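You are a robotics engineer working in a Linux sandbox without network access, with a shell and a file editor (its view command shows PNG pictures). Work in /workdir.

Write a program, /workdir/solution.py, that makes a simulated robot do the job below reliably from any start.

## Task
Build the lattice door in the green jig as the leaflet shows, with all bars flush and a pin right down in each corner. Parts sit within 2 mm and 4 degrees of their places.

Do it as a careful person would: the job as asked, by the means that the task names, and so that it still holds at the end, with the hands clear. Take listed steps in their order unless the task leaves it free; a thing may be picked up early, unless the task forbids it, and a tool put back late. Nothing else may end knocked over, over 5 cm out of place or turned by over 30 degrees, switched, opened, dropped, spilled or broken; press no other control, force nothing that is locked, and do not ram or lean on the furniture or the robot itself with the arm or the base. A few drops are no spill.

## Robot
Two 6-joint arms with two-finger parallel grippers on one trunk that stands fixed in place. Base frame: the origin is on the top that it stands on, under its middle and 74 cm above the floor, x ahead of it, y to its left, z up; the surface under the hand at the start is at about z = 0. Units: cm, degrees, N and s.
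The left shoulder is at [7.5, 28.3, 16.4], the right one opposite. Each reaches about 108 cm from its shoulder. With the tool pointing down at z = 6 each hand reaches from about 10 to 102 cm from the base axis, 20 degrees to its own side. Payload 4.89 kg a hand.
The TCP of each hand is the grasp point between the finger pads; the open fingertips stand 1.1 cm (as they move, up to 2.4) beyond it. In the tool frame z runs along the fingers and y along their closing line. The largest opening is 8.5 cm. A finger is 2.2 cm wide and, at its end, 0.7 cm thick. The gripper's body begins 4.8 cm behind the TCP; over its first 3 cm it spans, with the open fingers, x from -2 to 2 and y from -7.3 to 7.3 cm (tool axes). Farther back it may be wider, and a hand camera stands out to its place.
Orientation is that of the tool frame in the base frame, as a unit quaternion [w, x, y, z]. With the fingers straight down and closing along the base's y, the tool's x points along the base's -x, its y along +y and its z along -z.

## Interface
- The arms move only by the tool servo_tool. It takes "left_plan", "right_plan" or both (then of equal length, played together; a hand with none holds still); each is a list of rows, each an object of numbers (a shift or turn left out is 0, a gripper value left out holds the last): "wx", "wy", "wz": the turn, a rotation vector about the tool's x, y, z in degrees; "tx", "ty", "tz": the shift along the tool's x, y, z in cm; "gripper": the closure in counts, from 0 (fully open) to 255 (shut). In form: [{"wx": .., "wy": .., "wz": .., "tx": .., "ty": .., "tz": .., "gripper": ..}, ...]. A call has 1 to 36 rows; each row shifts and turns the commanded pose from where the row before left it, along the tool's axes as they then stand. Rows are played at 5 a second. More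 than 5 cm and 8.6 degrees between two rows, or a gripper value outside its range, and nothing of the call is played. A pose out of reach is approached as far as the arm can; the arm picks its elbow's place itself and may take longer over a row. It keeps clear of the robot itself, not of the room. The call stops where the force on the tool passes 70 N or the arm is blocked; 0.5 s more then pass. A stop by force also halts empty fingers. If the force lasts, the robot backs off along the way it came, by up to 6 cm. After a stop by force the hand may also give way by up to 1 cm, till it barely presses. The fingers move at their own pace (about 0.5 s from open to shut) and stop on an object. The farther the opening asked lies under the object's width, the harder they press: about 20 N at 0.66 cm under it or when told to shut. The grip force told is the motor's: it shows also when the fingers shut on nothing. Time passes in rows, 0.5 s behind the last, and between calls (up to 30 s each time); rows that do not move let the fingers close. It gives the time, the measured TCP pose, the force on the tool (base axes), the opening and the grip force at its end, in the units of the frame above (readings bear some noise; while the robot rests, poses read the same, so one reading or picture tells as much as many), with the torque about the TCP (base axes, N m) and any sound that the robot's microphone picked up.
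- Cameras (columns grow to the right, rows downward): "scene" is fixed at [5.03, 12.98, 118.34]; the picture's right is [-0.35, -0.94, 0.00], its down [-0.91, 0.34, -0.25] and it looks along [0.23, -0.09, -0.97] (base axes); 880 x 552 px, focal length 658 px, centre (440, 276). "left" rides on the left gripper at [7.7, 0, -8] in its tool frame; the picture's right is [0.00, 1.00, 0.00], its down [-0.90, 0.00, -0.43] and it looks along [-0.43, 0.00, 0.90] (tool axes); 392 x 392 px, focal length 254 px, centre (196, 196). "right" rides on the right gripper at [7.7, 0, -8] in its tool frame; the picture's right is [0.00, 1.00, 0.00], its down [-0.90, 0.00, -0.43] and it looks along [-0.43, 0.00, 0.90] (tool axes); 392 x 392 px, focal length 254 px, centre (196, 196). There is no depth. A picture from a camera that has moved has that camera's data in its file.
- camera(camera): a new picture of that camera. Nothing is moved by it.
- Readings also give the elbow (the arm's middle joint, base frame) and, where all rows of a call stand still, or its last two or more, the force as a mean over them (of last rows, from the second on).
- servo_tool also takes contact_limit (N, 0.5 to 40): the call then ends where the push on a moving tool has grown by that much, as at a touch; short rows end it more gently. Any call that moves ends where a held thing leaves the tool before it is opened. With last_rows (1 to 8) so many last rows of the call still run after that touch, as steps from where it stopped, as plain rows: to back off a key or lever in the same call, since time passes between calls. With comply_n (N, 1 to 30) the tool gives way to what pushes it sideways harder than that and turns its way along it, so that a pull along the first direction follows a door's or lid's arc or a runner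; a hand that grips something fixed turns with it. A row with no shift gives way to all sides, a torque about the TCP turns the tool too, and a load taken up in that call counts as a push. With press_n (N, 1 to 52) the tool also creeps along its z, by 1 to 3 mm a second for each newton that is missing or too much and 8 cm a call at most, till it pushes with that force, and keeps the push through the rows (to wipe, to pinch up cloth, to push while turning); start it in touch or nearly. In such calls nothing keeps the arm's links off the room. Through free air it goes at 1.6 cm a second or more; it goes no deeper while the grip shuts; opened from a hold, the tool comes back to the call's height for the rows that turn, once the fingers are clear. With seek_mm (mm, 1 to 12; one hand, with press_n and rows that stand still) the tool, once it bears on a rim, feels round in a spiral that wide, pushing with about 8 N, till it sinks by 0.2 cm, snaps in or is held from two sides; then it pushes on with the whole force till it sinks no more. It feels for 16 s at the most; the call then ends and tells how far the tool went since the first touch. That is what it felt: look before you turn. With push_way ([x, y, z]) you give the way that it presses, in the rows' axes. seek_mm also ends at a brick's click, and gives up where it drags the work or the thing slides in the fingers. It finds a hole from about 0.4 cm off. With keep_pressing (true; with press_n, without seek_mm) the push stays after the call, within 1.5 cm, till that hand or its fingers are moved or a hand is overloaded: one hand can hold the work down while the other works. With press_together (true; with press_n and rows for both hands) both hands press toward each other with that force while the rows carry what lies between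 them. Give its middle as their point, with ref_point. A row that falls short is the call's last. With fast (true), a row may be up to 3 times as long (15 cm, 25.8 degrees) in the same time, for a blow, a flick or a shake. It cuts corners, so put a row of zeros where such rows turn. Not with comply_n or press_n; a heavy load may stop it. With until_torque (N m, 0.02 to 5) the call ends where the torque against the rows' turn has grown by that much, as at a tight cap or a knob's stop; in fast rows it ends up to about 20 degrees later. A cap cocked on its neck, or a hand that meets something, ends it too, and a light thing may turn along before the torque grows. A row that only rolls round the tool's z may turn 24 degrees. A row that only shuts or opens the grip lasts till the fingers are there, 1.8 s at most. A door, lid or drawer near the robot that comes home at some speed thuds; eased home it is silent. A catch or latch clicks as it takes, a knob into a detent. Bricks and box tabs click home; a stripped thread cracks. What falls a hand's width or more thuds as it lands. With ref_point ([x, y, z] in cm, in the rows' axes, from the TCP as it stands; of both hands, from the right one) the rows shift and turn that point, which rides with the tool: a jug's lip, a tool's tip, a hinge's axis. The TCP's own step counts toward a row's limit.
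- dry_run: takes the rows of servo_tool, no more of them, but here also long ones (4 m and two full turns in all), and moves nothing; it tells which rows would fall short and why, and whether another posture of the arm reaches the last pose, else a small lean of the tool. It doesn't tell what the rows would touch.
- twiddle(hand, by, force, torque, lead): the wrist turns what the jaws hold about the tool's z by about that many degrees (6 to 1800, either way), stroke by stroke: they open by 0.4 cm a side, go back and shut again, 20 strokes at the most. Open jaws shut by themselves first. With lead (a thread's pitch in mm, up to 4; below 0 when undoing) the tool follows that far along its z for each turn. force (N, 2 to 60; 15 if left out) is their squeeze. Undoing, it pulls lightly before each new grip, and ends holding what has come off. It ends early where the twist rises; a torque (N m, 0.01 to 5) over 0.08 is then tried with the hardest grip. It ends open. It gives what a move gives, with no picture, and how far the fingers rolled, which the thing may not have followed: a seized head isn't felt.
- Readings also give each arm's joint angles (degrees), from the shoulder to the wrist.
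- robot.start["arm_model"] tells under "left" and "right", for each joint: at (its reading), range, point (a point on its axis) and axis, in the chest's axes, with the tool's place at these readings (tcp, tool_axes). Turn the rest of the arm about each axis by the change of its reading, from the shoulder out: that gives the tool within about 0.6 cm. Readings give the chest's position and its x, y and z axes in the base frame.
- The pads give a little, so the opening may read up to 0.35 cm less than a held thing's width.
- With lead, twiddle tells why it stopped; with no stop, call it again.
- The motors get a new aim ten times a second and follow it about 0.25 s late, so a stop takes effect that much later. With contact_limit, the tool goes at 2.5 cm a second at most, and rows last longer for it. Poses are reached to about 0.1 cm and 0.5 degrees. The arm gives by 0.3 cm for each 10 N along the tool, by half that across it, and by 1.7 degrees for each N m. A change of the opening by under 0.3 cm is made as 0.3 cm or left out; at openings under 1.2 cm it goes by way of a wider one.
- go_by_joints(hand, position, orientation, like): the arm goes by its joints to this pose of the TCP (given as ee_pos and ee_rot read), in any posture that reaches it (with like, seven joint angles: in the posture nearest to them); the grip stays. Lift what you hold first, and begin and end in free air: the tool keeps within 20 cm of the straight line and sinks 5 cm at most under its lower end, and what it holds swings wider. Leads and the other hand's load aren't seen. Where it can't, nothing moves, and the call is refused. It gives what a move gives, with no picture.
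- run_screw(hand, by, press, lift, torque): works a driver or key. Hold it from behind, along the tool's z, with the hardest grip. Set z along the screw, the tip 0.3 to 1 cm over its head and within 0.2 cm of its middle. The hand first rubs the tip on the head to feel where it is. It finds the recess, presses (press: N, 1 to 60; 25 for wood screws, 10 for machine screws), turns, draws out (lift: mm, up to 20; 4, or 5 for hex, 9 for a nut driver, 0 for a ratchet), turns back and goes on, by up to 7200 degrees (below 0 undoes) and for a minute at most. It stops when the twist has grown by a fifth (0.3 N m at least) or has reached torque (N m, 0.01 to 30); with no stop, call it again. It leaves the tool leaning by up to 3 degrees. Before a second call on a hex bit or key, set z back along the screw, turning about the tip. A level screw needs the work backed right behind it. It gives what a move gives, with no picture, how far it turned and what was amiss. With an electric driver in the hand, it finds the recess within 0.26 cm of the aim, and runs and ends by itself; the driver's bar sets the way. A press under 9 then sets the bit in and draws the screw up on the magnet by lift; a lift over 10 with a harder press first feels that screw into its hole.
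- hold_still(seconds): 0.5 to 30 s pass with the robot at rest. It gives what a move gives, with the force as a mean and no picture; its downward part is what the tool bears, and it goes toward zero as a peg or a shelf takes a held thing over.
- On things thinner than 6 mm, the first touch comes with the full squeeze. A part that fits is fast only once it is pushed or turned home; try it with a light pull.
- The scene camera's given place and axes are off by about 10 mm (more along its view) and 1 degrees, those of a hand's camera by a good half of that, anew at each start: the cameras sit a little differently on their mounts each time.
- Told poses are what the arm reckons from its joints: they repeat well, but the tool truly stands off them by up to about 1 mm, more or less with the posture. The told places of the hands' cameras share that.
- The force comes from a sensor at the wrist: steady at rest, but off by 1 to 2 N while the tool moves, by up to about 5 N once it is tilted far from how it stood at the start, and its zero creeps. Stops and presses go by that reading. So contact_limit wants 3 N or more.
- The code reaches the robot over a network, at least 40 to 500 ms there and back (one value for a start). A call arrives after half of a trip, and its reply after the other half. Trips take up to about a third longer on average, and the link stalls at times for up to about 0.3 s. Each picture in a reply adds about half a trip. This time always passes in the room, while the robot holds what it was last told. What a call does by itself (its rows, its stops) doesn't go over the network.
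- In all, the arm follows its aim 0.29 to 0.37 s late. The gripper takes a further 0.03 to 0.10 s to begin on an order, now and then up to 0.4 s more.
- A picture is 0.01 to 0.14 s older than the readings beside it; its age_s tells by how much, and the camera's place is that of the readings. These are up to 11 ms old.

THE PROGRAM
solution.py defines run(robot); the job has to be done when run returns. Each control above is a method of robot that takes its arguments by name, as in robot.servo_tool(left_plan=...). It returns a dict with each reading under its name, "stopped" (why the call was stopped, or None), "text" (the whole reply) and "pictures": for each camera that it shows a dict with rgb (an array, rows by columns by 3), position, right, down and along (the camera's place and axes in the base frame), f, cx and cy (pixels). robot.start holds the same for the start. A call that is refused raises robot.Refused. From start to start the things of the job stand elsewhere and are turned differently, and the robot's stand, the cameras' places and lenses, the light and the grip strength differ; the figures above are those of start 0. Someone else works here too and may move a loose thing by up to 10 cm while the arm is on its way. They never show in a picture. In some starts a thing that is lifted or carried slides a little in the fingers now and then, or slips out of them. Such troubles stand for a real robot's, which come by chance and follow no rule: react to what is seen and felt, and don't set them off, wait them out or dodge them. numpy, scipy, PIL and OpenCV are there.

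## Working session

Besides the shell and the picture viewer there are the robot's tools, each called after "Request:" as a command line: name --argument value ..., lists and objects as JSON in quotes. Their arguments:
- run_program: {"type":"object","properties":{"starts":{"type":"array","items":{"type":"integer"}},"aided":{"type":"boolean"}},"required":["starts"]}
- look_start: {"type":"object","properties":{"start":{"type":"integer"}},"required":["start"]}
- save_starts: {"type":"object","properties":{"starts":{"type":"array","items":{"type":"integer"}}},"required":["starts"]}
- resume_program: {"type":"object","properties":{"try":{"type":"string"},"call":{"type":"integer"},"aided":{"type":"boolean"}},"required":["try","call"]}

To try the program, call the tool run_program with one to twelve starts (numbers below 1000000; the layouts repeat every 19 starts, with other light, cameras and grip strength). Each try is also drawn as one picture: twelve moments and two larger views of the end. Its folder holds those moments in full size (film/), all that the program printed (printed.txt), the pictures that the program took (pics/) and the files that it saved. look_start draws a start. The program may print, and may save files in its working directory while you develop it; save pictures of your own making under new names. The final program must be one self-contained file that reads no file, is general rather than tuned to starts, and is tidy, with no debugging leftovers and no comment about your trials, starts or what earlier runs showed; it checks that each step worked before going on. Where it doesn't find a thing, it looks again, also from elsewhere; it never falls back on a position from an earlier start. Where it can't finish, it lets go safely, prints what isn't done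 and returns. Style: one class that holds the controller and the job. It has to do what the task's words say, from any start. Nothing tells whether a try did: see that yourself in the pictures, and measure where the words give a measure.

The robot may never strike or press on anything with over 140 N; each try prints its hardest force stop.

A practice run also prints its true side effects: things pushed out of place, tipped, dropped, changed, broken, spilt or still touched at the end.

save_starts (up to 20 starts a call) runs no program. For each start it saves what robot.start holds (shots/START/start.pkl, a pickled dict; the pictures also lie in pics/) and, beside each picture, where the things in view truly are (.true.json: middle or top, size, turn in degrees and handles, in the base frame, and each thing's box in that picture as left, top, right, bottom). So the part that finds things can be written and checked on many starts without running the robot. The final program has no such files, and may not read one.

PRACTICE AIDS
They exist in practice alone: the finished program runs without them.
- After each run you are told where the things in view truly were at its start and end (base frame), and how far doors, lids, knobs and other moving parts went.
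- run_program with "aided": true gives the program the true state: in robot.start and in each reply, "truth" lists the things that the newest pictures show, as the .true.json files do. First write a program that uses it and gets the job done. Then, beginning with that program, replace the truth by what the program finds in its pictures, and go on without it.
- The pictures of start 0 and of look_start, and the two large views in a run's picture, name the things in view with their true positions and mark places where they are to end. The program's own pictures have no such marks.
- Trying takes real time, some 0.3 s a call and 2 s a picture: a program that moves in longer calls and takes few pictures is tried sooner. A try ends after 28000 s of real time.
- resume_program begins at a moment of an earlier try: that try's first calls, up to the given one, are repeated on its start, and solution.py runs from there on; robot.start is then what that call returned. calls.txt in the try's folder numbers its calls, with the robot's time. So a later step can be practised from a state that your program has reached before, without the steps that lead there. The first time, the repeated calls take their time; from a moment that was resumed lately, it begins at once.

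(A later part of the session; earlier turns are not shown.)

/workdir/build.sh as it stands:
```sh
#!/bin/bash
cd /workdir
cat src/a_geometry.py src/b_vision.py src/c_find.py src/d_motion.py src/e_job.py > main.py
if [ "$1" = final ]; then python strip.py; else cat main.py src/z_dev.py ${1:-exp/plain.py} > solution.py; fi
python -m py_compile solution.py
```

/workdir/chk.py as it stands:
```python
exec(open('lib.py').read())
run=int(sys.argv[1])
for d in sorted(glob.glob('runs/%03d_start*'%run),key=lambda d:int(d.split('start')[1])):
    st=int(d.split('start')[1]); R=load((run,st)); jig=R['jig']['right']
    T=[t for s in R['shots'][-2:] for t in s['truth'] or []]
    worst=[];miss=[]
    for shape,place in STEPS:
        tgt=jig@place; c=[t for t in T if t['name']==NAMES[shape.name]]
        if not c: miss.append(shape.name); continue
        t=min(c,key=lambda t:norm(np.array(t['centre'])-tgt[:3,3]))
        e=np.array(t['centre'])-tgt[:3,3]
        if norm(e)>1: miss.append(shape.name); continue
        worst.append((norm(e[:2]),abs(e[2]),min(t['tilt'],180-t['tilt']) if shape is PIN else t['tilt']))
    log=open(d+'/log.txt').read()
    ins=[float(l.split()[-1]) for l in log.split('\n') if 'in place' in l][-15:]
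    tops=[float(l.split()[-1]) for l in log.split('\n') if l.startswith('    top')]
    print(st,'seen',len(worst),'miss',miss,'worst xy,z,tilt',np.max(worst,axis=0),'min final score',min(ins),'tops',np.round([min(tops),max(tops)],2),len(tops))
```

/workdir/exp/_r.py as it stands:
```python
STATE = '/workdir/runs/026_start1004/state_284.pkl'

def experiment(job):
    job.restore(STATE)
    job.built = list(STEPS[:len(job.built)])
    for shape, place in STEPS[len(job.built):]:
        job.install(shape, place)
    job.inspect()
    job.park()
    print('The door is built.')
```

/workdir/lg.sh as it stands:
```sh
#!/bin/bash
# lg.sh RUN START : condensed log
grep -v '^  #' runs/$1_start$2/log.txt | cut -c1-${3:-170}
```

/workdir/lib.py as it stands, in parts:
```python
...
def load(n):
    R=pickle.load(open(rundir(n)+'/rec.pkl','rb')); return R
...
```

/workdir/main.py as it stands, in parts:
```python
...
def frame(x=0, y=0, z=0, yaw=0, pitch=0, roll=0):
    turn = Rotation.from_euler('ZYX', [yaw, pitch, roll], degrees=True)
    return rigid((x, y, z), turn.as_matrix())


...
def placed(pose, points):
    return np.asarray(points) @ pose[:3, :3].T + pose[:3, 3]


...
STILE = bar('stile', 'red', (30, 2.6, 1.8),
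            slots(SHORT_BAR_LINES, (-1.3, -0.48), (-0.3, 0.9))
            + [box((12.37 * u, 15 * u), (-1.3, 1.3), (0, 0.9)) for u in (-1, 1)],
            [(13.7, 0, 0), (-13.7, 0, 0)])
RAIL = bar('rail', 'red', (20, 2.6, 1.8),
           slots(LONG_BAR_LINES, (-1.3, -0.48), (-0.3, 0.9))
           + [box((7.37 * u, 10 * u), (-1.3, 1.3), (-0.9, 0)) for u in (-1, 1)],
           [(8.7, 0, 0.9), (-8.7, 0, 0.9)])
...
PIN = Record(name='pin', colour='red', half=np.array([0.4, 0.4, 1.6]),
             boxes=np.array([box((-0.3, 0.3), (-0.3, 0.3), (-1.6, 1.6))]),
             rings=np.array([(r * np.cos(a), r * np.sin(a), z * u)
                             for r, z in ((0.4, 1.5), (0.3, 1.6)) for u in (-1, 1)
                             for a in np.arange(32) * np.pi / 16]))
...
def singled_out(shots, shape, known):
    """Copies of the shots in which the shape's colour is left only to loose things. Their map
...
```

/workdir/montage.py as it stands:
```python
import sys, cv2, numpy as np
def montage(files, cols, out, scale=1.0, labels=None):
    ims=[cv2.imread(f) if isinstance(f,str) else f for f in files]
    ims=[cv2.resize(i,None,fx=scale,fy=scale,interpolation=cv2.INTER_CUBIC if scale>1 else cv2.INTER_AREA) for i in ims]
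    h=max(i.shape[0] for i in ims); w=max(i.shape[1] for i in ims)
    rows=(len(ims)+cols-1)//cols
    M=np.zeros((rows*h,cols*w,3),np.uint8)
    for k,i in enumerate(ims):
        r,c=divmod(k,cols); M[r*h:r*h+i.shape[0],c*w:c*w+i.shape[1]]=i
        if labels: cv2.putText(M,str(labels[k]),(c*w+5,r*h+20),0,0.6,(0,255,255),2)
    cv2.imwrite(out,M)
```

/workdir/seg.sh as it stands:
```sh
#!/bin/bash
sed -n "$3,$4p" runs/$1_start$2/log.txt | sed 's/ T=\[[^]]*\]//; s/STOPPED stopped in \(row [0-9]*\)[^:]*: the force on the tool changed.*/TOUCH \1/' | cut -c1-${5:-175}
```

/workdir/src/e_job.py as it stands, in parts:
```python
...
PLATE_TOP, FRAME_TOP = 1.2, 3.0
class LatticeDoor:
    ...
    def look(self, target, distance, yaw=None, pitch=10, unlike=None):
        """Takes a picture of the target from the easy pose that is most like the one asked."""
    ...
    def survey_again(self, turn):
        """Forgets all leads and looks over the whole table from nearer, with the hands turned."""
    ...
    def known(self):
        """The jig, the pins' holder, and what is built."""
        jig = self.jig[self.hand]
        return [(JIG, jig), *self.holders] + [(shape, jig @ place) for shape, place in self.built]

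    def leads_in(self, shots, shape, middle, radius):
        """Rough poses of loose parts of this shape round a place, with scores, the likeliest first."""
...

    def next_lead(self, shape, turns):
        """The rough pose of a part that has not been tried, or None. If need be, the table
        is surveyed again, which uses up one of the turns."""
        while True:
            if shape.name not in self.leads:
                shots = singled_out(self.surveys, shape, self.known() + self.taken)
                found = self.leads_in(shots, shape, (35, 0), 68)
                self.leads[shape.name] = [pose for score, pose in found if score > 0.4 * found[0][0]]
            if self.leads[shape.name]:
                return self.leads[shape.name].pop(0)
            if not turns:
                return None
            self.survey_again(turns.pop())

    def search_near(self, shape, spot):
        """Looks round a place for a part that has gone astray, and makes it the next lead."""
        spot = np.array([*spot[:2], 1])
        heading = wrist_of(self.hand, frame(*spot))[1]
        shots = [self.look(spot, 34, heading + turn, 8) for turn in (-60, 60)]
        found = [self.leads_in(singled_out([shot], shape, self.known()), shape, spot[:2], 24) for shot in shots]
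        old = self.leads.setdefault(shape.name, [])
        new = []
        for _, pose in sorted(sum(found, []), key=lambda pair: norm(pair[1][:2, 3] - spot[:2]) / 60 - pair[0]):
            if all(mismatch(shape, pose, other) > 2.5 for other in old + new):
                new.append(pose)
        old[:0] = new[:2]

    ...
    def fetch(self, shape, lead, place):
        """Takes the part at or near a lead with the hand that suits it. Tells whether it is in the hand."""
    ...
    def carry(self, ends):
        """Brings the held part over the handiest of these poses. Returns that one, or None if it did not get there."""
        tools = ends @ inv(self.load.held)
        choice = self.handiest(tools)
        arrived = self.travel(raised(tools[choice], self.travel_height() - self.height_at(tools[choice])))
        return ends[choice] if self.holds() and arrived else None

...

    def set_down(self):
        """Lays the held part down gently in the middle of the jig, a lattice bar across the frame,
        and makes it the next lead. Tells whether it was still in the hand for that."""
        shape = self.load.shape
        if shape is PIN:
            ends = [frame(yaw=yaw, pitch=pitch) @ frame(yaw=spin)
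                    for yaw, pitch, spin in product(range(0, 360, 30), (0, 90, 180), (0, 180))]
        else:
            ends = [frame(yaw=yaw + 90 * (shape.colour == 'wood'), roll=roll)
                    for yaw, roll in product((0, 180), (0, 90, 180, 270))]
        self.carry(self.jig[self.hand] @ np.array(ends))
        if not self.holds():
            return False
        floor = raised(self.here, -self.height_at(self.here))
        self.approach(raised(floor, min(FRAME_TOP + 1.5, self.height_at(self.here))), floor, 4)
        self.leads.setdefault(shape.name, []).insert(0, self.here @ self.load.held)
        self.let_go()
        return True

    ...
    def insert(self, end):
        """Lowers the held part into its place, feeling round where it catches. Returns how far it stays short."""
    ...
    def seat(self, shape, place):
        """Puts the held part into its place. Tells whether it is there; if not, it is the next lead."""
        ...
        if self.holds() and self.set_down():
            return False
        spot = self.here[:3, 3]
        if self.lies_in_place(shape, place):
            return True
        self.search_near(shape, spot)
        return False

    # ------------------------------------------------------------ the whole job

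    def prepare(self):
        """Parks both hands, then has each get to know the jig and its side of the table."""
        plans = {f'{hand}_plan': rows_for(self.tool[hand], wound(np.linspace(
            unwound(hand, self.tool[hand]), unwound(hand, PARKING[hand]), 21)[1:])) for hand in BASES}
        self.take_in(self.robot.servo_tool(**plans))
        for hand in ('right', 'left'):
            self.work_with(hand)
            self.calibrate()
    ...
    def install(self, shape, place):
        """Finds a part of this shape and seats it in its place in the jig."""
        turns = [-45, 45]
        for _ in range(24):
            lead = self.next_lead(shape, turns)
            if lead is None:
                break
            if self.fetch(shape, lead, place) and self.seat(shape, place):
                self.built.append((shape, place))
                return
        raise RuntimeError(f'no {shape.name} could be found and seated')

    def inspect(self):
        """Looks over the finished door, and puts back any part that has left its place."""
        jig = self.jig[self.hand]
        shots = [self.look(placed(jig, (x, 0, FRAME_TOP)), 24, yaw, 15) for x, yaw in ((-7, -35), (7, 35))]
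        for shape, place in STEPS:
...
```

```bash
cd /workdir && grep -n DROPPED runs/029_start1008/log.txt; ./lg.sh 029 1008 150 | sed -n 1,110p
```

```text
138:DROPPED rail [ 21.229 -11.271   8.321]
    right [34.931  9.99   0.    -0.     0.003 89.982] 0.8888450747099305 [-0.216 -0.177  1.068  0.206  0.108  0.301]
    table 1.4365043452313486e-05
    leaflet [59.585 14.592  0.     0.     0.     6.   ]
    left [34.993 10.018 -0.    -0.003  0.003 90.028] 0.8627204353629647 [ 0.131  0.222 -0.188  0.19  -0.935  0.077]
    table -5.565661569728597e-05
    leaflet [59.752 13.626  0.     0.     0.     6.   ]
    holders [array([ 23.974, -21.07 ,   0.801,   0.002,   0.002, -90.074])]
== prepared at call 55 (real 244 s, cpu 10 s)
    leads [(0.88, 36.4, 38.6, -4), (0.86, 29.2, 31.6, -4), (0.31, 13.0, -13.4, -80), (0.3, 46.2, -14.4, -2)]
    leads [(0.88, 36.4, 38.6, -4), (0.83, 29.0, 31.8, -4)]
    seen [36.437 38.552  0.9    0.     0.001 -3.283] 0.85
    costs {'left': 1.0, 'right': 1.0}
    grasp 1.025291854432107 [ 0.    0.   -1.68  0.    0.    0.  ]
    late look 0.6867830795856814
    at grasp [-0.081  0.011 -0.067 -0.231 -0.095  0.31 ]
    in hand [ 0.007  0.03  -0.001  0.    -0.002 -0.049] 0.54 [ 0. -0.  0.] 0.27
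    down [ 0.016 -0.103  0.203 -0.243  0.494 -0.239] 0
    wiggled [ 0.013 -0.056  0.122 -0.324  0.251 -0.077]
    wiggled [ 0.031 -0.034 -0.038 -0.243  0.332 -0.077]
    top -0.010097361946001637
== done stile at call 70 (real 420 s, cpu 21 s)
    leads [(0.91, 29.2, 31.6, -4)]
    seen [29.225 31.592  0.9    0.    -0.001 -4.274] 0.92
    costs {'left': 1.5, 'right': 1.6}
    grasp 1.4585459715769513 [-1.9   0.   -1.68  0.    0.    0.  ]
    late look 0.652920841586356
    at grasp [-0.042 -0.029 -0.026  0.219 -0.21   0.029]
    in hand [-0.001  0.032  0.     0.002 -0.003 -0.049] 0.85 [ 0. -0. -0.] 0.0
    down [-0.032  0.031  0.006 -0.322  0.048 -0.158] 0
    top 0.020018128982212335
== done stile at call 86 (real 543 s, cpu 28 s)
    leads [(0.94, 13.4, -15.6, -80), (0.92, 45.2, -14.4, -2)]
    leads [(0.93, 13.4, -15.6, -80)]
    seen [ 13.386 -15.553   0.9     0.     -0.     99.754] 0.97
    costs {'right': 1.4, 'left': 1.4}
    grasp 1.3919974999592966 [ 0.    0.   -1.68  0.    0.    0.  ]
    late look 0.8925957127163807
    at grasp [ 0.048 -0.005  0.041 -0.332  0.161 -0.115]
DROPPED rail [ 21.229 -11.271   8.321]
    in place rail [-0.013  0.054 -0.191 -0.023 -0.024  0.004] 0.36
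    leads [(0.93, 44.7, -14.5, 0), (0.92, 22.1, -9.5, -24), (0.34, 55.3, -15.9, -16)]
    leads [(0.92, 22.1, -9.5, -24), (0.49, 44.9, -14.5, 0), (0.16, 44.9, -16.3, -14)]
    leads [(0.9, 22.1, -9.5, -24), (0.27, 44.1, -13.9, 2), (0.17, 42.5, -19.7, -42)]
    seen [ 22.148  -9.382   0.9    -0.001   0.    156.811] 0.92
    costs {'right': 1.7, 'left': 1.7}
    grasp 1.7483538032396941 [  -1.9    -0.     -1.68   -0.     -0.   -180.  ]
    late look 0.7062791403044354
    at grasp [-0.018  0.018  0.006  0.019  0.115 -0.022]
    in hand [ 0.011  0.009  0.003 -0.001  0.    -0.083] 0.83 [-0.  0. -0.] -0.11
    down [-0.037  0.     0.784  0.111  0.461 -0.294] 0
    wiggled [-0.03  -0.023  0.776  0.111  0.232 -0.18 ]
    wiggled [ 0.006 -0.067  0.76   0.111  0.346 -0.065]
    wiggled [ 0.046 -0.013  0.75   0.111  0.346 -0.18 ]
    in hand [ 0.003 -0.001  0.002  0.001  0.     0.069] 0.53 [-0.  0.  0.] -0.13
    down [-0.067 -0.119  0.728 -0.346  0.232  0.233] 0
    wiggled [-0.021 -0.092  0.72  -0.117  0.003  0.233]
    wiggled [ 0.049 -0.113  0.712 -0.347  0.346  0.347]
    wiggled [ 0.073 -0.123  0.687 -0.346 -0.112  0.347]
    top 0.739341351457059
    in place rail [ 0.075 -0.138  0.18   0.007 -0.306  0.139] 0.73
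    top 0.7394586446546607
    leads [(0.88, 45.2, -14.1, -2), (0.74, 36.6, -3.9, 0)]
    leads [(0.92, 45.2, -14.3, 0), (0.64, 35.8, -3.1, 0)]
    leads [(0.71, 36.4, -3.5, 0), (0.37, 45.0, -14.1, 0), (0.18, 56.0, -15.7, -16)]
    seen [  35.027   -3.613    2.85     0.344    0.322 -179.858] 0.89
    seen [ 45.17  -14.526   0.913  -1.091  -0.306  -0.983] 0.5
    costs {'right': 1.0, 'left': 0.8}
    grasp 1.0042240456066636 [  -0.     -0.     -1.68   -0.     -0.   -180.  ]
    late look 0.7438776037463593
    at grasp [-0.007  0.05  -0.007 -0.25  -0.084  0.093]
    in hand [-0.004  0.021 -0.    -0.001  0.008  0.182] 0.59 [0. 0. 0.] 0.11
    down [-0.018  0.011  0.732 -0.003  0.27   0.085] 0
    wiggled [-0.012 -0.016  0.732 -0.232  0.385 -0.144]
    wiggled [-0.022 -0.053  0.742 -0.117  0.385 -0.029]
    wiggled [-0.028 -0.039  0.742 -0.003  0.27  -0.029]
    in hand [ 0.    -0.002 -0.     0.     0.007 -0.09 ] 0.63 [ 0.  0. -0.] 0.03
    down [-0.005 -0.041  0.752 -0.002  0.163 -0.119] 0
    wiggled [-0.018 -0.055  0.752 -0.117 -0.066 -0.119]
    wiggled [ 0.005 -0.055  0.742 -0.117  0.163 -0.005]
    wiggled [ 0.032 -0.072  0.752 -0.003 -0.067 -0.119]
    in hand [ 0.001 -0.001  0.002  0.     0.002 -0.113] 0.63 [ 0.  0. -0.] -0.08
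    down [-0.048  0.014  0.744 -0.117  0.28  -0.118] 0
    wiggled [-0.071 -0.026  0.724 -0.117  0.394 -0.118]
    wiggled [-0.044 -0.049  0.744 -0.232  0.165 -0.117]
    wiggled [-0.008 -0.022  0.734 -0.002  0.28  -0.003]
    leads [(0.97, 34.9, 10.6, -90)]
    seen [ 34.517   9.998   1.3   -69.414 -69.076  69.076] 0.29
    seen [ 34.895   9.979   2.099   0.016   0.113 -90.329] 0.95
    costs {'right': 1.0, 'left': 1.6}
    grasp 1.0067981509293114 [  -0.     -0.     -1.68   -0.     -0.   -180.  ]
    late look 0.7361280362875688
    at grasp [-0.007  0.019 -0.032 -0.103 -0.075  0.051]
    in hand [-0.001  0.013  0.     0.    -0.002 -0.106] 0.75 [ 0.  0. -0.] 0.12
    down [-0.049  0.02   0.758  0.227  0.04  -0.317] 0
    wiggled [-0.062  0.006  0.758  0.112  0.155 -0.317]
    wiggled [ 0.001 -0.053  0.768  0.112  0.04  -0.317]
    wiggled [ 0.038 -0.013  0.748  0.112  0.155  0.027]
    in hand [-0.006  0.004  0.002 -0.001  0.003 -0.006] 0.84 [0. 0. 0.] -0.03
    down [-0.082  0.014  0.75   0.226 -0.071  0.021] 0
    wiggled [-0.095 -0.066  0.74  -0.118  0.043  0.021]
    wiggled [-0.069 -0.063  0.74  -0.003  0.158  0.021]
    wiggled [ 0.004 -0.083  0.73  -0.003  0.043  0.25 ]
    in hand [-0.004  0.002  0.001  0.001  0.004 -0.016] 0.35 [ 0.  0. -0.] -0.01
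    down [-0.11  -0.044  0.761 -0.117  0.047  0.234] 0
    wiggled [-0.043 -0.004  0.721 -0.117  0.162  0.234]
    wiggled [-0.013 -0.051  0.721 -0.003  0.162  0.234]
    wiggled [ 0.007 -0.031  0.711 -0.003  0.162  0.349]
    leads [(0.96, 35.0, 10.6, -90)]
    seen [ 34.973   9.978   2.121  -0.06    0.123 -90.573] 0.91
    costs {'right': 1.0, 'left': 1.6}
```

View /workdir/runs/029_start1008/film.png

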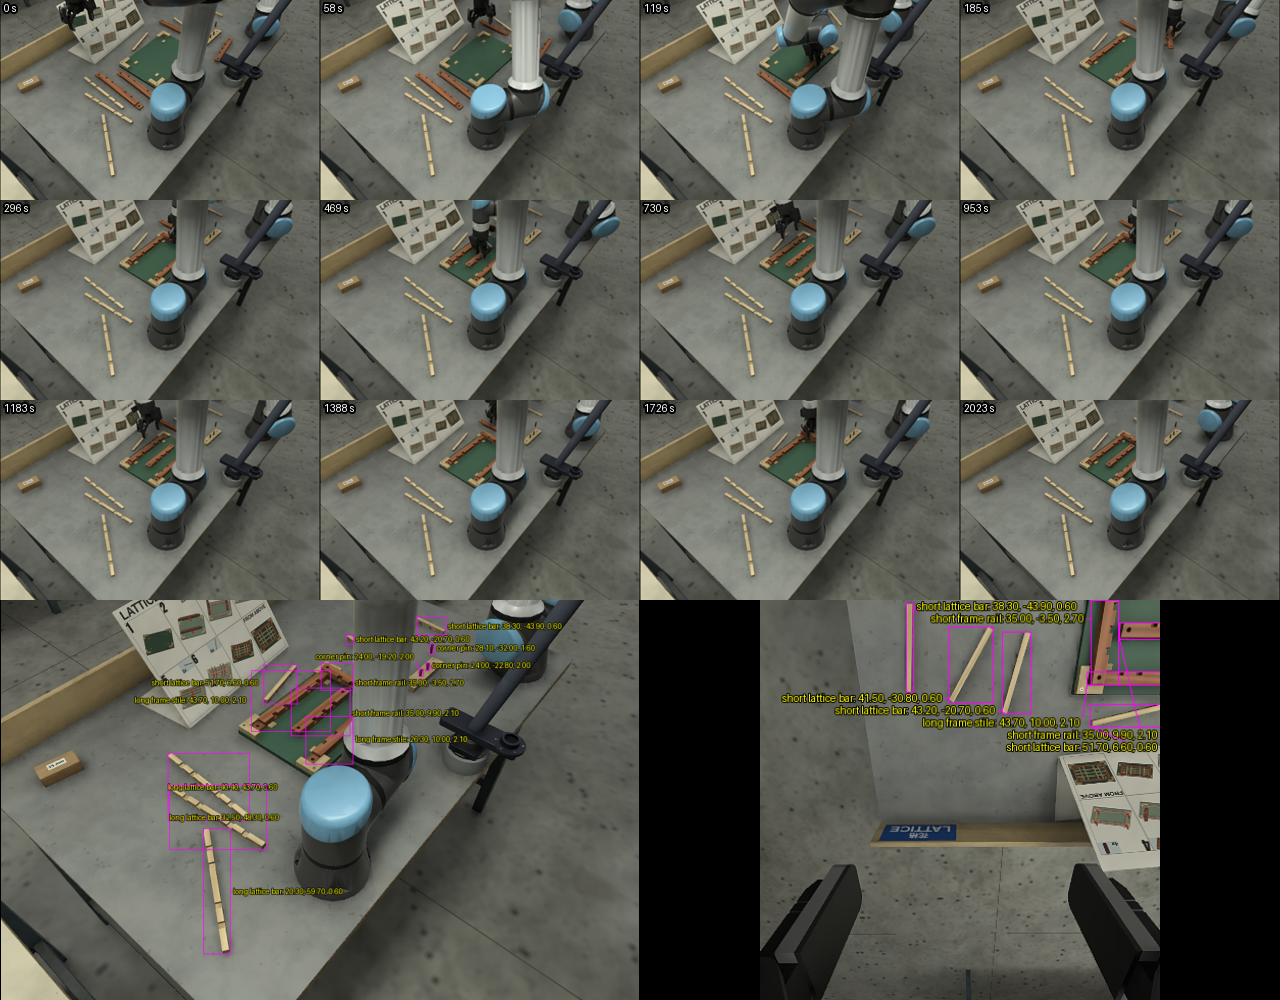

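```bash
cd /workdir && cat pm.py; grep -n 'shot\|DROPPED' runs/029_start1008/log.txt | sed -n 26,60p | tr '\n' ';'; ls runs/029_start1008/pics | head -5; ls runs/029_start1008/pics | wc -l
```

```text
import sys,glob,cv2,json
from montage import montage
d,a,b=sys.argv[1],int(sys.argv[2]),int(sys.argv[3]); cols=int(sys.argv[4]) if len(sys.argv)>4 else 7; sc=float(sys.argv[5]) if len(sys.argv)>5 else 0.55
fs=[f for f in sorted(glob.glob('runs/%s/pics/*.png'%d)) if a<=int(f.split('/')[-1][:3])<=b and 'scene' not in f]
montage([cv2.imread(f) for f in fs],cols,'view/m.png',sc,[f.split('/')[-1][:5] for f in fs]); print(len(fs))
78:  #63 shot 25;93:  #72 shot 26;100:  #75 shot 27;108:  #81 shot 28;123:  #91 shot 29;130:  #94 shot 30;138:DROPPED rail [ 21.229 -11.271   8.321];141:  #102 shot 31;144:  #104 shot 32;146:  #106 shot 33;150:  #108 shot 34;156:  #110 shot 35;162:  #114 shot 36;173:  #120 shot 37;189:  #130 shot 38;197:  #136 shot 39;199:  #138 shot 40;203:  #140 shot 41;206:  #142 shot 42;212:  #144 shot 43;218:  #148 shot 44;229:  #154 shot 45;240:  #160 shot 46;254:  #169 shot 47;257:  #171 shot 48;263:  #173 shot 49;269:  #177 shot 50;280:  #183 shot 51;291:  #189 shot 52;305:  #198 shot 53;308:  #200 shot 54;313:  #202 shot 55;319:  #206 shot 56;330:  #212 shot 57;341:  #218 shot 58;000_left.json
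000_left.png
000_right.json
000_right.png
000_scene.json
374
```

```bash
cd /workdir && ls runs/029_start1008/pics | grep png | sed -n 28,62p | tr '\n' ' '; python - <<'E'
exec(open('lib.py').read())
from montage import montage
R=load((29,1008))
ims=[cv2.cvtColor(R['shots'][i]['rgb'],cv2.COLOR_RGB2BGR) for i in (27,29,30,31,32,33,34,35,36,38,39,49)]
montage(ims,4,'view/m.png',1.0,[str(i) for i in (27,29,30,31,32,33,34,35,36,38,39,49)])
for i in (0,3,10,27,29,31,32,33,34,36):
    print(i,[(t['name'][:10],np.round(t['centre'],1).tolist()) for t in R['shots'][i]['truth'] or [] if 'pin' in t['name']])
E
```

```text
072_left.png 077_left.png 089_left.png 092_left.png 099_left.png 111_right.png 115_right.png 124_right.png 126_right.png 129_right.png 131_right.png 133_right.png 138_right.png 145_right.png 157_right.png 164_right.png 166_right.png 168_right.png 171_right.png 173_right.png 178_right.png 185_right.png 192_right.png 202_right.png 204_right.png 207_right.png 211_right.png 218_right.png 225_right.png 235_right.png 237_right.png 239_right.png 244_right.png 250_right.png 257_right.png 0 [('corner pin', [30.0, -11.0, 1.6]), ('corner pin', [24.0, -19.2, 2.0]), ('corner pin', [24.0, -22.8, 2.0]), ('corner pin', [28.1, -32.0, 1.6])]
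3 [('corner pin', [24.0, -19.2, 2.0]), ('corner pin', [24.0, -22.8, 2.0]), ('corner pin', [28.1, -32.0, 1.6])]
10 [('corner pin', [30.0, -11.0, 1.6]), ('corner pin', [24.0, -19.2, 2.0]), ('corner pin', [24.0, -22.8, 2.0]), ('corner pin', [28.1, -32.0, 1.6])]
27 [('corner pin', [30.0, -11.0, 1.6]), ('corner pin', [24.0, -19.2, 2.0]), ('corner pin', [24.0, -22.8, 2.0]), ('corner pin', [28.1, -32.0, 1.6])]
29 [('corner pin', [24.0, -19.2, 2.0]), ('corner pin', [24.0, -22.8, 2.0]), ('corner pin', [28.1, -32.0, 1.6])]
31 [('corner pin', [35.0, -3.7, 1.6]), ('corner pin', [24.0, -19.2, 2.0]), ('corner pin', [24.0, -22.8, 2.0]), ('corner pin', [28.1, -32.0, 1.6])]
32 [('corner pin', [35.0, -3.7, 1.6]), ('corner pin', [24.0, -19.2, 2.0]), ('corner pin', [24.0, -22.8, 2.0]), ('corner pin', [28.1, -32.0, 1.6])]
33 [('corner pin', [35.0, -3.7, 1.6]), ('corner pin', [24.0, -19.2, 2.0]), ('corner pin', [24.0, -22.8, 2.0]), ('corner pin', [28.1, -32.0, 1.6])]
34 [('corner pin', [24.0, -19.2, 2.0]), ('corner pin', [24.0, -22.8, 2.0]), ('corner pin', [28.1, -32.0, 1.6])]
36 [('corner pin', [24.0, -19.2, 2.0]), ('corner pin', [24.0, -22.8, 2.0]), ('corner pin', [28.1, -32.0, 1.6])]
```

View /workdir/view/m.png

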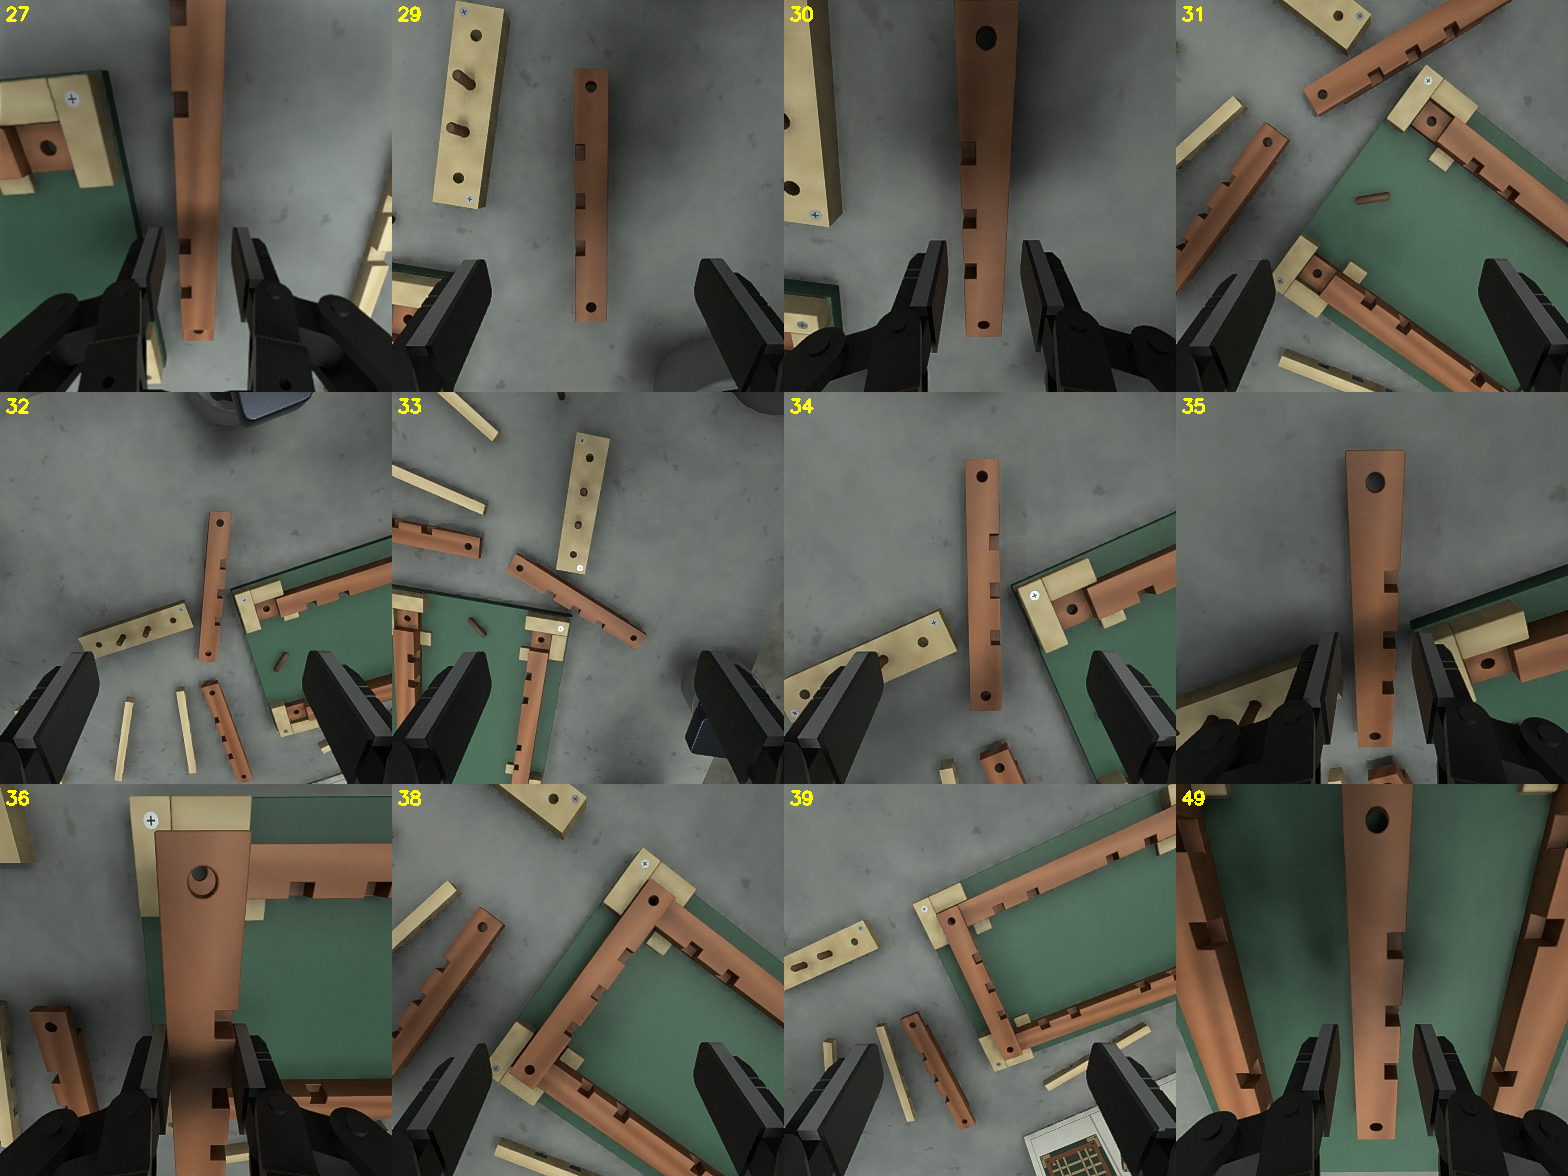

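```bash
cd /workdir && python chk.py 29 2>&1 | tail -7; for s in 1006 1007 1009 1010 1011; do echo "--- $s"; grep 'DROPPED\|^==\|no grasp\|hand over\|REFUSED' runs/029_start$s/log.txt | sed 's/ (real.*//; s/== done //; s/at call //' | cut -c1-60 | tr '\n' ';'; echo; done
```

```text
1006 seen 15 miss [] worst xy,z,tilt [0.17  0.001 0.   ] min final score 0.83 tops [-1.4   0.01] 16
1007 seen 13 miss ['pin', 'pin'] worst xy,z,tilt [0.132 0.002 0.   ] min final score 0.84 tops [-0.08  0.02] 15
Traceback (most recent call last):
  File "/workdir/chk.py", line 15, in <module>
    ins=[float(l.split()[-1]) for l in log.split('\n') if 'in place' in l][-15:]
         ~~~~~^^^^^^^^^^^^^^^
ValueError: could not convert string to float: 'bar.'
--- 1006
== prepared 55;stile 68;DROPPED stile [26.851 21.658  5.094];stile 101;rail 118;rail 131;pin 147;pin 167;pin 188;DROPPED pin [25.597 -1.78   7.127];pin 229;long bar 243;long bar 256;long bar 269;DROPPED short bar [ 29.473 -43.475   5.907];short bar 297;DROPPED short bar [39.164  3.533  7.52 ];short bar 327;short bar 340;short bar 356;
--- 1007
== prepared 55;stile 69;stile 83;DROPPED rail [  9.406 -21.965   2.801];rail 120;rail 133;pin 149;pin 164;pin 179;DROPPED pin [ 20.522 -29.657   7.181];pin 222;DROPPED long bar [35.756 17.509  8.696];long bar 255;DROPPED long bar [36.541 38.611  8.748];long bar 288;long bar 301;short bar 319;short bar 333;short bar 350;short bar 365;
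--- 1009
== prepared 56;stile 69;stile 101;rail 118;rail 136;pin 152;pin 171;DROPPED pin [ 22.192 -22.047   7.077];pin 217;DROPPED pin [21.388 13.745  7.12 ];pin 244;long bar 267;DROPPED long bar [27.522 39.738  2.676];long bar 312;long bar 331;DROPPED short bar [ 45.375 -35.507   4.056];short bar 361;short bar 374;short bar 392;short bar 418;
--- 1010
== prepared 55;stile 68;stile 81;DROPPED rail [ 42.443 -21.336   2.729];rail 110;DROPPED rail [ 48.038 -19.376   8.266];rail 137;DROPPED pin [ 39.347 -20.009   7.157];pin 182;pin 201;pin 220;pin 241;long bar 261;long bar 277;long bar 290;short bar 305;DROPPED short bar [ 47.13  -37.337   5.843];short bar 333;short bar 348;short bar 363;
--- 1011
== prepared 56;stile 70;stile 85;rail 99;rail 112;DROPPED pin [ 24.409 -58.514   7.127];pin 156;DROPPED pin [ 25.252 -36.77    7.108];pin 209;DROPPED pin [ 23.977 -44.196   7.118];pin 271;DROPPED pin [ 24.002 -40.557   5.397];pin 340;long bar 357;long bar 370;long bar 384;short bar 401;short bar 414;short bar 427;short bar 441;
```

```bash
cd /workdir && cp -r src old/src_v5 && python - <<'E'
p='src/e_job.py'; s=open(p).read()
def rep(a,b):
    global s
    assert s.count(a)==1,(s.count(a),a); s=s.replace(a,b)
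rep('''    def next_lead(self, shape, turns):
        """The rough pose of a part that has not been tried, or None. If need be, the table
        is surveyed again, which uses up one of the turns."""
        while True:
            if shape.name not in self.leads:
                shots = singled_out(self.surveys, shape, self.known() + self.taken)
                found = self.leads_in(shots, shape, (35, 0), 68)
                self.leads[shape.name] = [pose for score, pose in found if score > 0.4 * found[0][0]]
            if self.leads[shape.name]:
                return self.leads[shape.name].pop(0)
            if not turns:
                return None
            self.survey_again(turns.pop())
''','''    def leads_for(self, shape):
        """The rough poses of the parts of this shape that have not been tried, the next one first."""
        if shape.name not in self.leads:
            found = self.leads_in(singled_out(self.surveys, shape, self.known() + self.taken), shape, (35, 0), 68)
            self.leads[shape.name] = [pose for score, pose in found if score > 0.4 * found[0][0]]
        return self.leads[shape.name]
''')
rep("old = self.leads.setdefault(shape.name, [])\n        new = []\n","old, new = self.leads_for(shape), []\n")
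rep('''    def set_down(self):
        """Lays the held part down gently in the middle of the jig, a lattice bar across the frame,
        and makes it the next lead. Tells whether it was still in the hand for that."""''',
'''    def set_down(self, aside=0):
        """Lays the held part down gently in or beside the middle of the jig, a lattice bar across
        the frame, and makes it the next lead. Tells whether it was still in the hand for that."""''')
rep("self.carry(self.jig[self.hand] @ np.array(ends))","self.carry(self.jig[self.hand] @ frame(y=aside) @ np.array(ends))")
rep("self.leads.setdefault(shape.name, []).insert(0, self.here @ self.load.held)","self.leads_for(shape).insert(0, self.here @ self.load.held)")
rep('''    # ------------------------------------------------------------ the whole job
''','''    def clear(self, shape, place):
        """Lays aside any loose pin that lies in a frame bar's place."""
        target = self.jig[self.hand] @ place
        shots = singled_out([self.look(target[:3, 3], shape.half[0] + 14, pitch=20)], PIN, self.known())
        for _, lead in self.leads_in(shots, PIN, target[:2, 3], shape.half[0] + 2):
            in_the_way = abs(placed(inv(target), lead[:3, 3])[1]) < shape.half[1] + PIN.half[2]
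            if in_the_way and self.fetch(PIN, lead, frame(0, 4, PLATE_TOP + PIN.half[2])):
                self.set_down(4)

    # ------------------------------------------------------------ the whole job
''')
rep('''        turns = [-45, 45]
        for _ in range(24):
            lead = self.next_lead(shape, turns)
            if lead is None:
                break
            if self.fetch(shape, lead, place) and self.seat(shape, place):
                self.built.append((shape, place))
                return
''','''        turns = [-45, 45]
        for _ in range(24):
            while turns and not self.leads_for(shape):
                self.survey_again(turns.pop())
            if not self.leads_for(shape):
                break
            if not self.fetch(shape, self.leads_for(shape).pop(0), place):
                continue
            if self.seat(shape, place):
                self.built.append((shape, place))
                return
            if shape is STILE or shape is RAIL:
                self.clear(shape, place)
''')
open(p,'w').write(s)
E
cat rs.sh; cat exp/plain.py; ls runs/029_start1008 | grep state; sed -n 130,145p runs/029_start1008/log.txt | cut -c1-200
```

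```text
#!/bin/bash
# rs.sh RUN_DIR CALL
(echo "STATE = '/workdir/runs/$1/state_$2.pkl'"; cat /workdir/exp/${3:-resume}.py) > /workdir/exp/_r.py; /workdir/build.sh exp/_r.py

def experiment(job):
    LatticeDoor.run(job)
state_55.pkl
state_70.pkl
state_86.pkl
  #94 shot 30
    late look 0.8925957127163807
  #95 r[13] {'contact_limit': 6} t=181 p=[13.41, -15.61, 2.54] F=[-0.5, -0.8, 0.2] T=[0.09, -0.07, 0.04] w=3.33/0.0  
    at grasp [ 0.048 -0.005  0.041 -0.332  0.161 -0.115]
  #96 r[1]  t=182 p=[13.41, -15.61, 2.54] F=[-0.66, -0.75, 0.54] T=[0.13, -0.05, 0.03] w=2.59/32.0  
  #97 dry every row is in reach
  #98 dry every row is in reach
  #99 r[8]  t=185 p=[21.26, -11.3, 9.96] F=[-0.8, -1.2, -0.7] T=[0.18, -0.1, 0.02] w=2.59/31.8  
DROPPED rail [ 21.229 -11.271   8.321]
  #100 r[5]  t=187 p=[21.26, -11.31, 9.94] F=[-0.79, -0.91, -0.1] T=[0.14, -0.07, 0.01] w=0.0/24.2  
  #101 r[12]  t=190 p=[36.6, -2.37, 15.98] F=[-0.5, 0.1, 1.2] T=[0.03, -0.1, 0.06] w=8.51/0.0  
  #102 shot 31
    in place rail [-0.013  0.054 -0.191 -0.023 -0.024  0.004] 0.36
  #103 r[8]  t=193 p=[17.77, -10.1, 24.4] F=[-0.4, -1.1, 1.0] T=[0.14, -0.04, 0.0] w=8.51/0.0  
  #104 shot 32
  #105 r[15]  t=197 p=[21.95, -14.93, 24.42] F=[-0.4, 0.2, 0.8] T=[-0.04, -0.03, 0.06] w=8.51/0.0  
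```

```bash
cd /workdir && cat exp/resume.py && cp runs/029_start1008/state_86.pkl runs/029_start1008/state_100.pkl && ./rs.sh 029_start1008 100
```

```text
def experiment(job):
    job.restore(STATE)
    job.built = list(STEPS[:len(job.built)])
    for shape, place in STEPS[len(job.built):]:
        job.install(shape, place)
    job.inspect()
    job.park()
    print('The door is built.')
```

Request:
resume_program --try "029_start1008" --call 100 --aided true

```text
start 1008: the program ran to its end; ended at 1128 s after 425 calls; force stops 0; side effects: none; picture: runs/030_start1008/film.png
truly, at the start (base frame, cm): long frame stile middle [29.2, 31.6, 0.9], turned -4.0 degrees; short frame rail middle [13.4, -15.6, 0.9], turned 100.0 degrees; long frame stile middle [36.4, 38.5, 0.9], turned -3.0 degrees; short frame rail middle [45.2, -14.5, 0.9], turned -1.0 degrees; long lattice bar middle [40.4, 43.7, 0.6], turned -3.0 degrees; long lattice bar middle [32.5, 48.3, 0.6], turned 4.0 degrees; long lattice bar middle [20.3, 59.7, 0.6], turned 145.0 degrees; short lattice bar middle [43.2, -20.7, 0.6], turned -13.0 degrees; short lattice bar middle [41.5, -30.8, 0.6], turned -31.0 degrees; short lattice bar middle [38.3, -43.9, 0.6], turned 174.0 degrees; short lattice bar middle [51.7, 6.6, 0.6], turned -76.0 degrees; corner pin middle [24.0, -19.2, 2.0], turned -90.0 degrees; corner pin middle [24.0, -22.8, 2.0], turned -90.0 degrees; corner pin middle [28.1, -32.0, 1.6], turned 95.0 degrees; leaflet middle [69.1, 14.1, 13.3], turned -84.0 degrees; setting block middle [69.0, 62.0, 1.5], turned -102.0 degrees
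truly, at the end (base frame, cm): long frame stile middle [43.7, 10.0, 2.1], turned -90.0 degrees; short frame rail middle [35.0, -3.7, 2.1], turned 180.0 degrees; long frame stile middle [26.3, 10.0, 2.1], turned 90.0 degrees; short frame rail middle [35.0, 23.7, 2.1], turned 0.0 degrees; long lattice bar middle [38.8, 10.0, 2.4], turned -90.0 degrees; long lattice bar middle [35.0, 10.0, 2.4], turned -90.0 degrees; long lattice bar middle [31.2, 10.0, 2.4], turned 90.0 degrees; short lattice bar middle [35.1, 18.4, 2.4], turned 0.0 degrees; short lattice bar middle [35.0, 1.6, 2.4], turned 0.0 degrees; short lattice bar middle [35.0, 5.6, 2.4], turned 180.0 degrees; short lattice bar middle [35.0, 14.4, 2.4], turned 0.0 degrees; corner pin middle [43.7, -3.7, 2.8], turned 150.0 degrees; corner pin middle [43.7, 23.7, 2.8], turned -64.0 degrees; corner pin middle [26.3, 23.7, 2.8], turned -39.0 degrees; corner pin middle [26.3, -3.7, 2.8], turned 152.0 degrees
built 15 ['  #425 r[17]  t=1128 p=[51.07, -33.1, 57.97] F=[-0.4, -1.0, 0.5] T=[0.12, -0.03, 0.01] w=8.51/0.1  ', 'The door is built.', 'real 3664.652430534363 calls 425']
```

```bash
cd /workdir && ./lg.sh 030 1008 130 | grep -v 'wiggled\|late look\|at grasp\|in hand' | sed -n 1,95p
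```

```text
    leads [(0.94, 13.4, -15.6, -80), (0.92, 45.2, -14.4, 0)]
    leads [(0.68, 22.0, -9.8, -24), (0.2, 34.4, -10.8, 8), (0.18, 34.2, -9.0, 20), (0.17, 30.0, -12.0, -8)]
    seen [ 22.17   -9.342   0.9    -0.     -0.001 156.847] 0.95
    costs {'right': 13.0, 'left': 12.5}
    grasp 12.970703357646684 [  -1.9    -0.     -1.68   -0.     -0.   -180.  ]
    down [-0.031  0.004  0.773 -0.349  0.402 -0.102] 0
    down [-0.067 -0.08   0.744 -0.006  0.057 -0.13 ] 0
    top 0.7294193169001484
    in place rail [ 0.072 -0.065  0.096 -0.103 -0.188  0.213] 0.79
    top 0.7394195810009463
    leads [(0.86, 45.2, -14.3, -2), (0.75, 36.6, -3.9, 0)]
    leads [(0.93, 45.2, -14.5, 0), (0.66, 34.4, -3.3, 0)]
    leads [(1.0, 41.4, -3.4, 0), (1.0, 44.9, -4.0, 0), (0.75, 26.1, -2.0, 0)]
    leads [(1.0, 46.1, -2.6, 0)]
    leads []
    seen [ 44.815  -3.513   3.398  70.183  68.648 -70.234] 0.39
    leads []
    seen [  28.209   -3.746    3.402  102.374   39.382 -103.033] 0.16
    leads [(0.71, 36.4, -3.7, 0), (0.36, 45.0, -14.1, 0), (0.16, 56.0, -15.7, -16)]
    seen [  34.914   -3.66     2.85     3.553    4.07  -179.546] 0.94
    seen [ 45.151 -14.517   0.874  -1.141  -0.067  -1.09 ] 0.85
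    costs {'right': 1.0, 'left': 0.8}
    grasp 0.9953525253447388 [  -0.     -0.     -1.68   -0.     -0.   -180.  ]
    down [-0.09  -0.018  0.749 -0.118  0.031 -0.105] 0
    down [-0.112  0.03   0.739  0.112  0.154  0.153] 0
    down [-0.13  -0.024  0.745 -0.09   0.592 -0.308] 0
    top 0.7085491269014024
    in place rail [-0.007 -0.011  0.04  -0.028  0.008  0.113] 0.77
    top 0.7091007321996661
    leads [(0.89, 45.1, -14.1, -2), (0.73, 36.7, -3.9, 0)]
    leads [(0.92, 45.1, -14.5, 0), (0.66, 35.5, -3.3, 0)]
    leads [(1.0, 41.4, -3.4, 0), (1.0, 44.8, -4.7, 0)]
    leads [(1.0, 46.2, -2.9, 0)]
    seen [  44.673   -3.637    3.815   43.129   22.452 -118.989] 0.46
    leads [(0.67, 45.1, -3.4, 0)]
    seen [ 44.916  -3.579   3.398  70.815  68.235 -70.864] 0.42
    leads [(0.75, 36.5, -3.7, 0), (0.37, 45.1, -14.1, 0), (0.19, 56.1, -15.7, -16)]
    seen [  35.059   -3.7      2.767    4.803    5.094 -179.716] 0.94
    seen [ 45.165 -14.531   0.921  -1.104  -0.168  -1.077] 0.81
    costs {'right': 1.6, 'left': 1.5}
    grasp 1.6148366449648748 [  -0.     -0.     -1.68   -0.     -0.   -180.  ]
    leads [(0.75, 36.7, -3.7, 0), (0.4, 45.1, -14.1, 0), (0.25, 53.9, -15.3, -16), (0.15, 52.9, -22.9, -80)]
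    seen [  35.035   -3.691    2.783    4.808    5.757 -179.658] 0.94
    seen [ 45.128 -14.53    0.922  -1.005   0.004  -1.152] 0.74
    costs {'right': 3.5, 'left': 3.4}
    grasp 3.5400718841526384 [   4.      0.     -1.68   -0.     -0.   -180.  ]
    down [ 0.002 -0.04   0.759  0.342 -0.039 -0.177] 0
    down [-0.055 -0.033  0.726 -0.005 -0.049 -0.357] 0
    top 0.6991197741995507
    in place rail [-0.009  0.019  0.032 -0.018  0.097  0.154] 0.75
    top 0.6994967238837932
    leads [(0.89, 45.1, -14.2, -2), (0.73, 36.7, -4.0, 0)]
    leads [(0.94, 45.1, -14.4, 0), (0.66, 35.9, -3.4, 0)]
    leads [(1.0, 41.4, -3.5, 0), (1.0, 44.8, -4.7, 0)]
    leads [(1.0, 45.0, -4.6, 0)]
    seen [  44.945   -3.774    3.452   53.065   32.185 -107.959] 0.44
    leads [(0.76, 45.5, -1.3, 0)]
    leads [(0.74, 36.5, -3.8, 0), (0.37, 45.1, -14.0, 0), (0.18, 56.1, -15.8, -16)]
    seen [35.436 -4.189  1.3   90.    -0.179 -0.182] 0.03
    seen [ 35.085  -3.731   2.795  -4.49   -5.059 179.852] 0.89
    seen [ 45.136 -14.523   0.937  -1.133   0.029  -1.139] 0.79
    costs {'right': 3.5, 'left': 3.4}
    grasp 3.529549366402155 [   4.      0.     -1.68   -0.     -0.   -180.  ]
    down [-0.015 -0.004  0.782  0.115 -0.246  0.176] 0
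    down [-0.071 -0.018  0.738 -0.233  0.318  0.033] 0
    down [ 0.021  0.013  0.742  0.11  -0.27   0.048] 0
    leads [(1.0, 36.5, -2.3, 0)]
    leads [(1.0, 37.1, -2.5, 0)]
    seen [  36.129   -2.345    1.602 -103.284   38.859  103.305] 0.94
    costs {'right': 9.6, 'left': 9.5}
    grasp 9.568593228286014 [   2.269   -0.       1.893 -164.438   -0.      73.213]
    leads [(1.0, 39.1, -15.4, 0), (1.0, 66.5, 10.3, 0), (1.0, 67.5, 5.6, 0), (0.98, 63.0, 0.6, 0), (0.97, 28.0, -32.0, 0), (0.96, 
    leads [(0.97, 34.9, 10.8, -90)]
    seen [ 34.865  10.011   2.098  -0.061   0.175 -90.011] 0.94
    costs {'right': 2.0, 'left': 2.6}
    grasp 1.9847505490659758 [   1.9     0.     -1.68   -0.     -0.   -180.  ]
    down [ 0.008  0.003 -0.    -0.     0.225  0.162] 0
    top -0.010703073627032378
== done rail at call 304 (real 1896 s, cpu 95 s)
    leads [(0.93, 45.2, -14.4, 0)]
    seen [ 45.134 -14.476   0.9    -0.      0.     -1.071] 0.96
    costs {'right': 0.6, 'left': 0.6}
    grasp 0.5733134928585071 [ 0.    0.   -1.68  0.    0.    0.  ]
    down [ 0.057  0.007  0.419 -0.113 -0.349 -0.155] 0
    top -0.029482430129410098
== done rail at call 318 (real 2028 s, cpu 101 s)
    leads [(1.0, 31.5, 10.0, 0)]
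    seen [  30.892    9.937    1.604  126.761    1.138 -126.764] 0.96
    costs {'right': 7.5, 'left': 7.8}
    grasp 7.507455142916618 [   2.269    0.      -1.893   73.213    0.    -164.438]
    down [-0.044  0.009  0.726  0.193  0.015 -0.337] 0.7664442937803528
    top -0.04407728710215775
== done pin at call 335 (real 2108 s, cpu 103 s)
    leads []
    leads [(1.0, 28.0, -32.0, 0), (1.0, 24.3, -21.1, 0)]
```

```bash
cd /workdir && python - <<'E'
import glob,re,numpy as np
rows=[]
for d in sorted(glob.glob('runs/0[12]*_start*/log.txt')):
    if int(d[5:8])<18: continue
    last=None;spare=0
    L=open(d).read().split('\n')
    for i,l in enumerate(L):
        if l.startswith('    down') or l.startswith('    wiggled'):
            v=[float(x) for x in re.findall(r'-?\d+\.?\d*(?:e-?\d+)?',l)]
            if l.startswith('    down'): spare=v[6] if len(v)>6 else 0
            last=abs(v[2])-spare
        elif l.startswith('    top') and last is not None:
            nxt=[x for x in L[i:i+3] if x.startswith('==')]
            rows.append((last,float(l.split()[-1]),nxt[0].split(' at')[0][8:] if nxt else '?',d[5:-8])); last=None
print(len(rows))
for r in sorted(rows,reverse=True)[:32]: print(np.round(r[:2],2),r[2:])
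E
```

```text
318
[0.69 0.74] ('?', '029_start1008')
[0.66 0.7 ] ('?', '029_start1008')
[0.66 0.68] ('?', '029_start1008')
[ 0.61 -0.04] ('pin', '023_start1037')
[0.54 0.61] ('?', '029_start1008')
[0.52 0.6 ] ('?', '029_start1008')
[0.44 0.63] ('?', '029_start1008')
[0.37 0.69] ('?', '029_start1008')
[ 0.29 -0.02] ('long bar', '027_start1004')
[ 0.26 -0.  ] ('short bar', '023_start1025')
[ 0.2  -0.02] ('short bar', '023_start1037')
[ 0.14 -0.04] ('long bar', '029_start1009')
[ 0.13 -0.04] ('short bar', '023_start1096')
[ 0.12 -0.05] ('stile', '029_start1006')
[ 0.11 -0.02] ('rail', '023_start1059')
[ 0.11 -0.03] ('stile', '023_start1006')
[ 0.11 -0.03] ('stile', '023_start1083')
[ 0.1 -0. ] ('stile', '026_start14')
[ 0.09 -0.03] ('short bar', '029_start1009')
[ 0.08 -0.02] ('short bar', '029_start1009')
[ 0.08 -0.01] ('short bar', '023_start1024')
[ 0.08 -0.  ] ('long bar', '023_start1090')
[ 0.08 -0.03] ('short bar', '023_start1096')
[0.07 0.  ] ('pin', '023_start1015')
[ 0.07 -0.03] ('stile', '023_start1096')
[ 0.07 -0.02] ('rail', '026_start35')
[ 0.07 -0.03] ('short bar', '029_start1010')
[ 0.07 -0.02] ('short bar', '023_start1063')
[0.07 0.  ] ('pin', '029_start1006')
[ 0.07 -0.01] ('rail', '023_start1090')
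[0.06 0.01] ('short bar', '023_start1024')
[ 0.06 -0.02] ('pin', '023_start1015')
```

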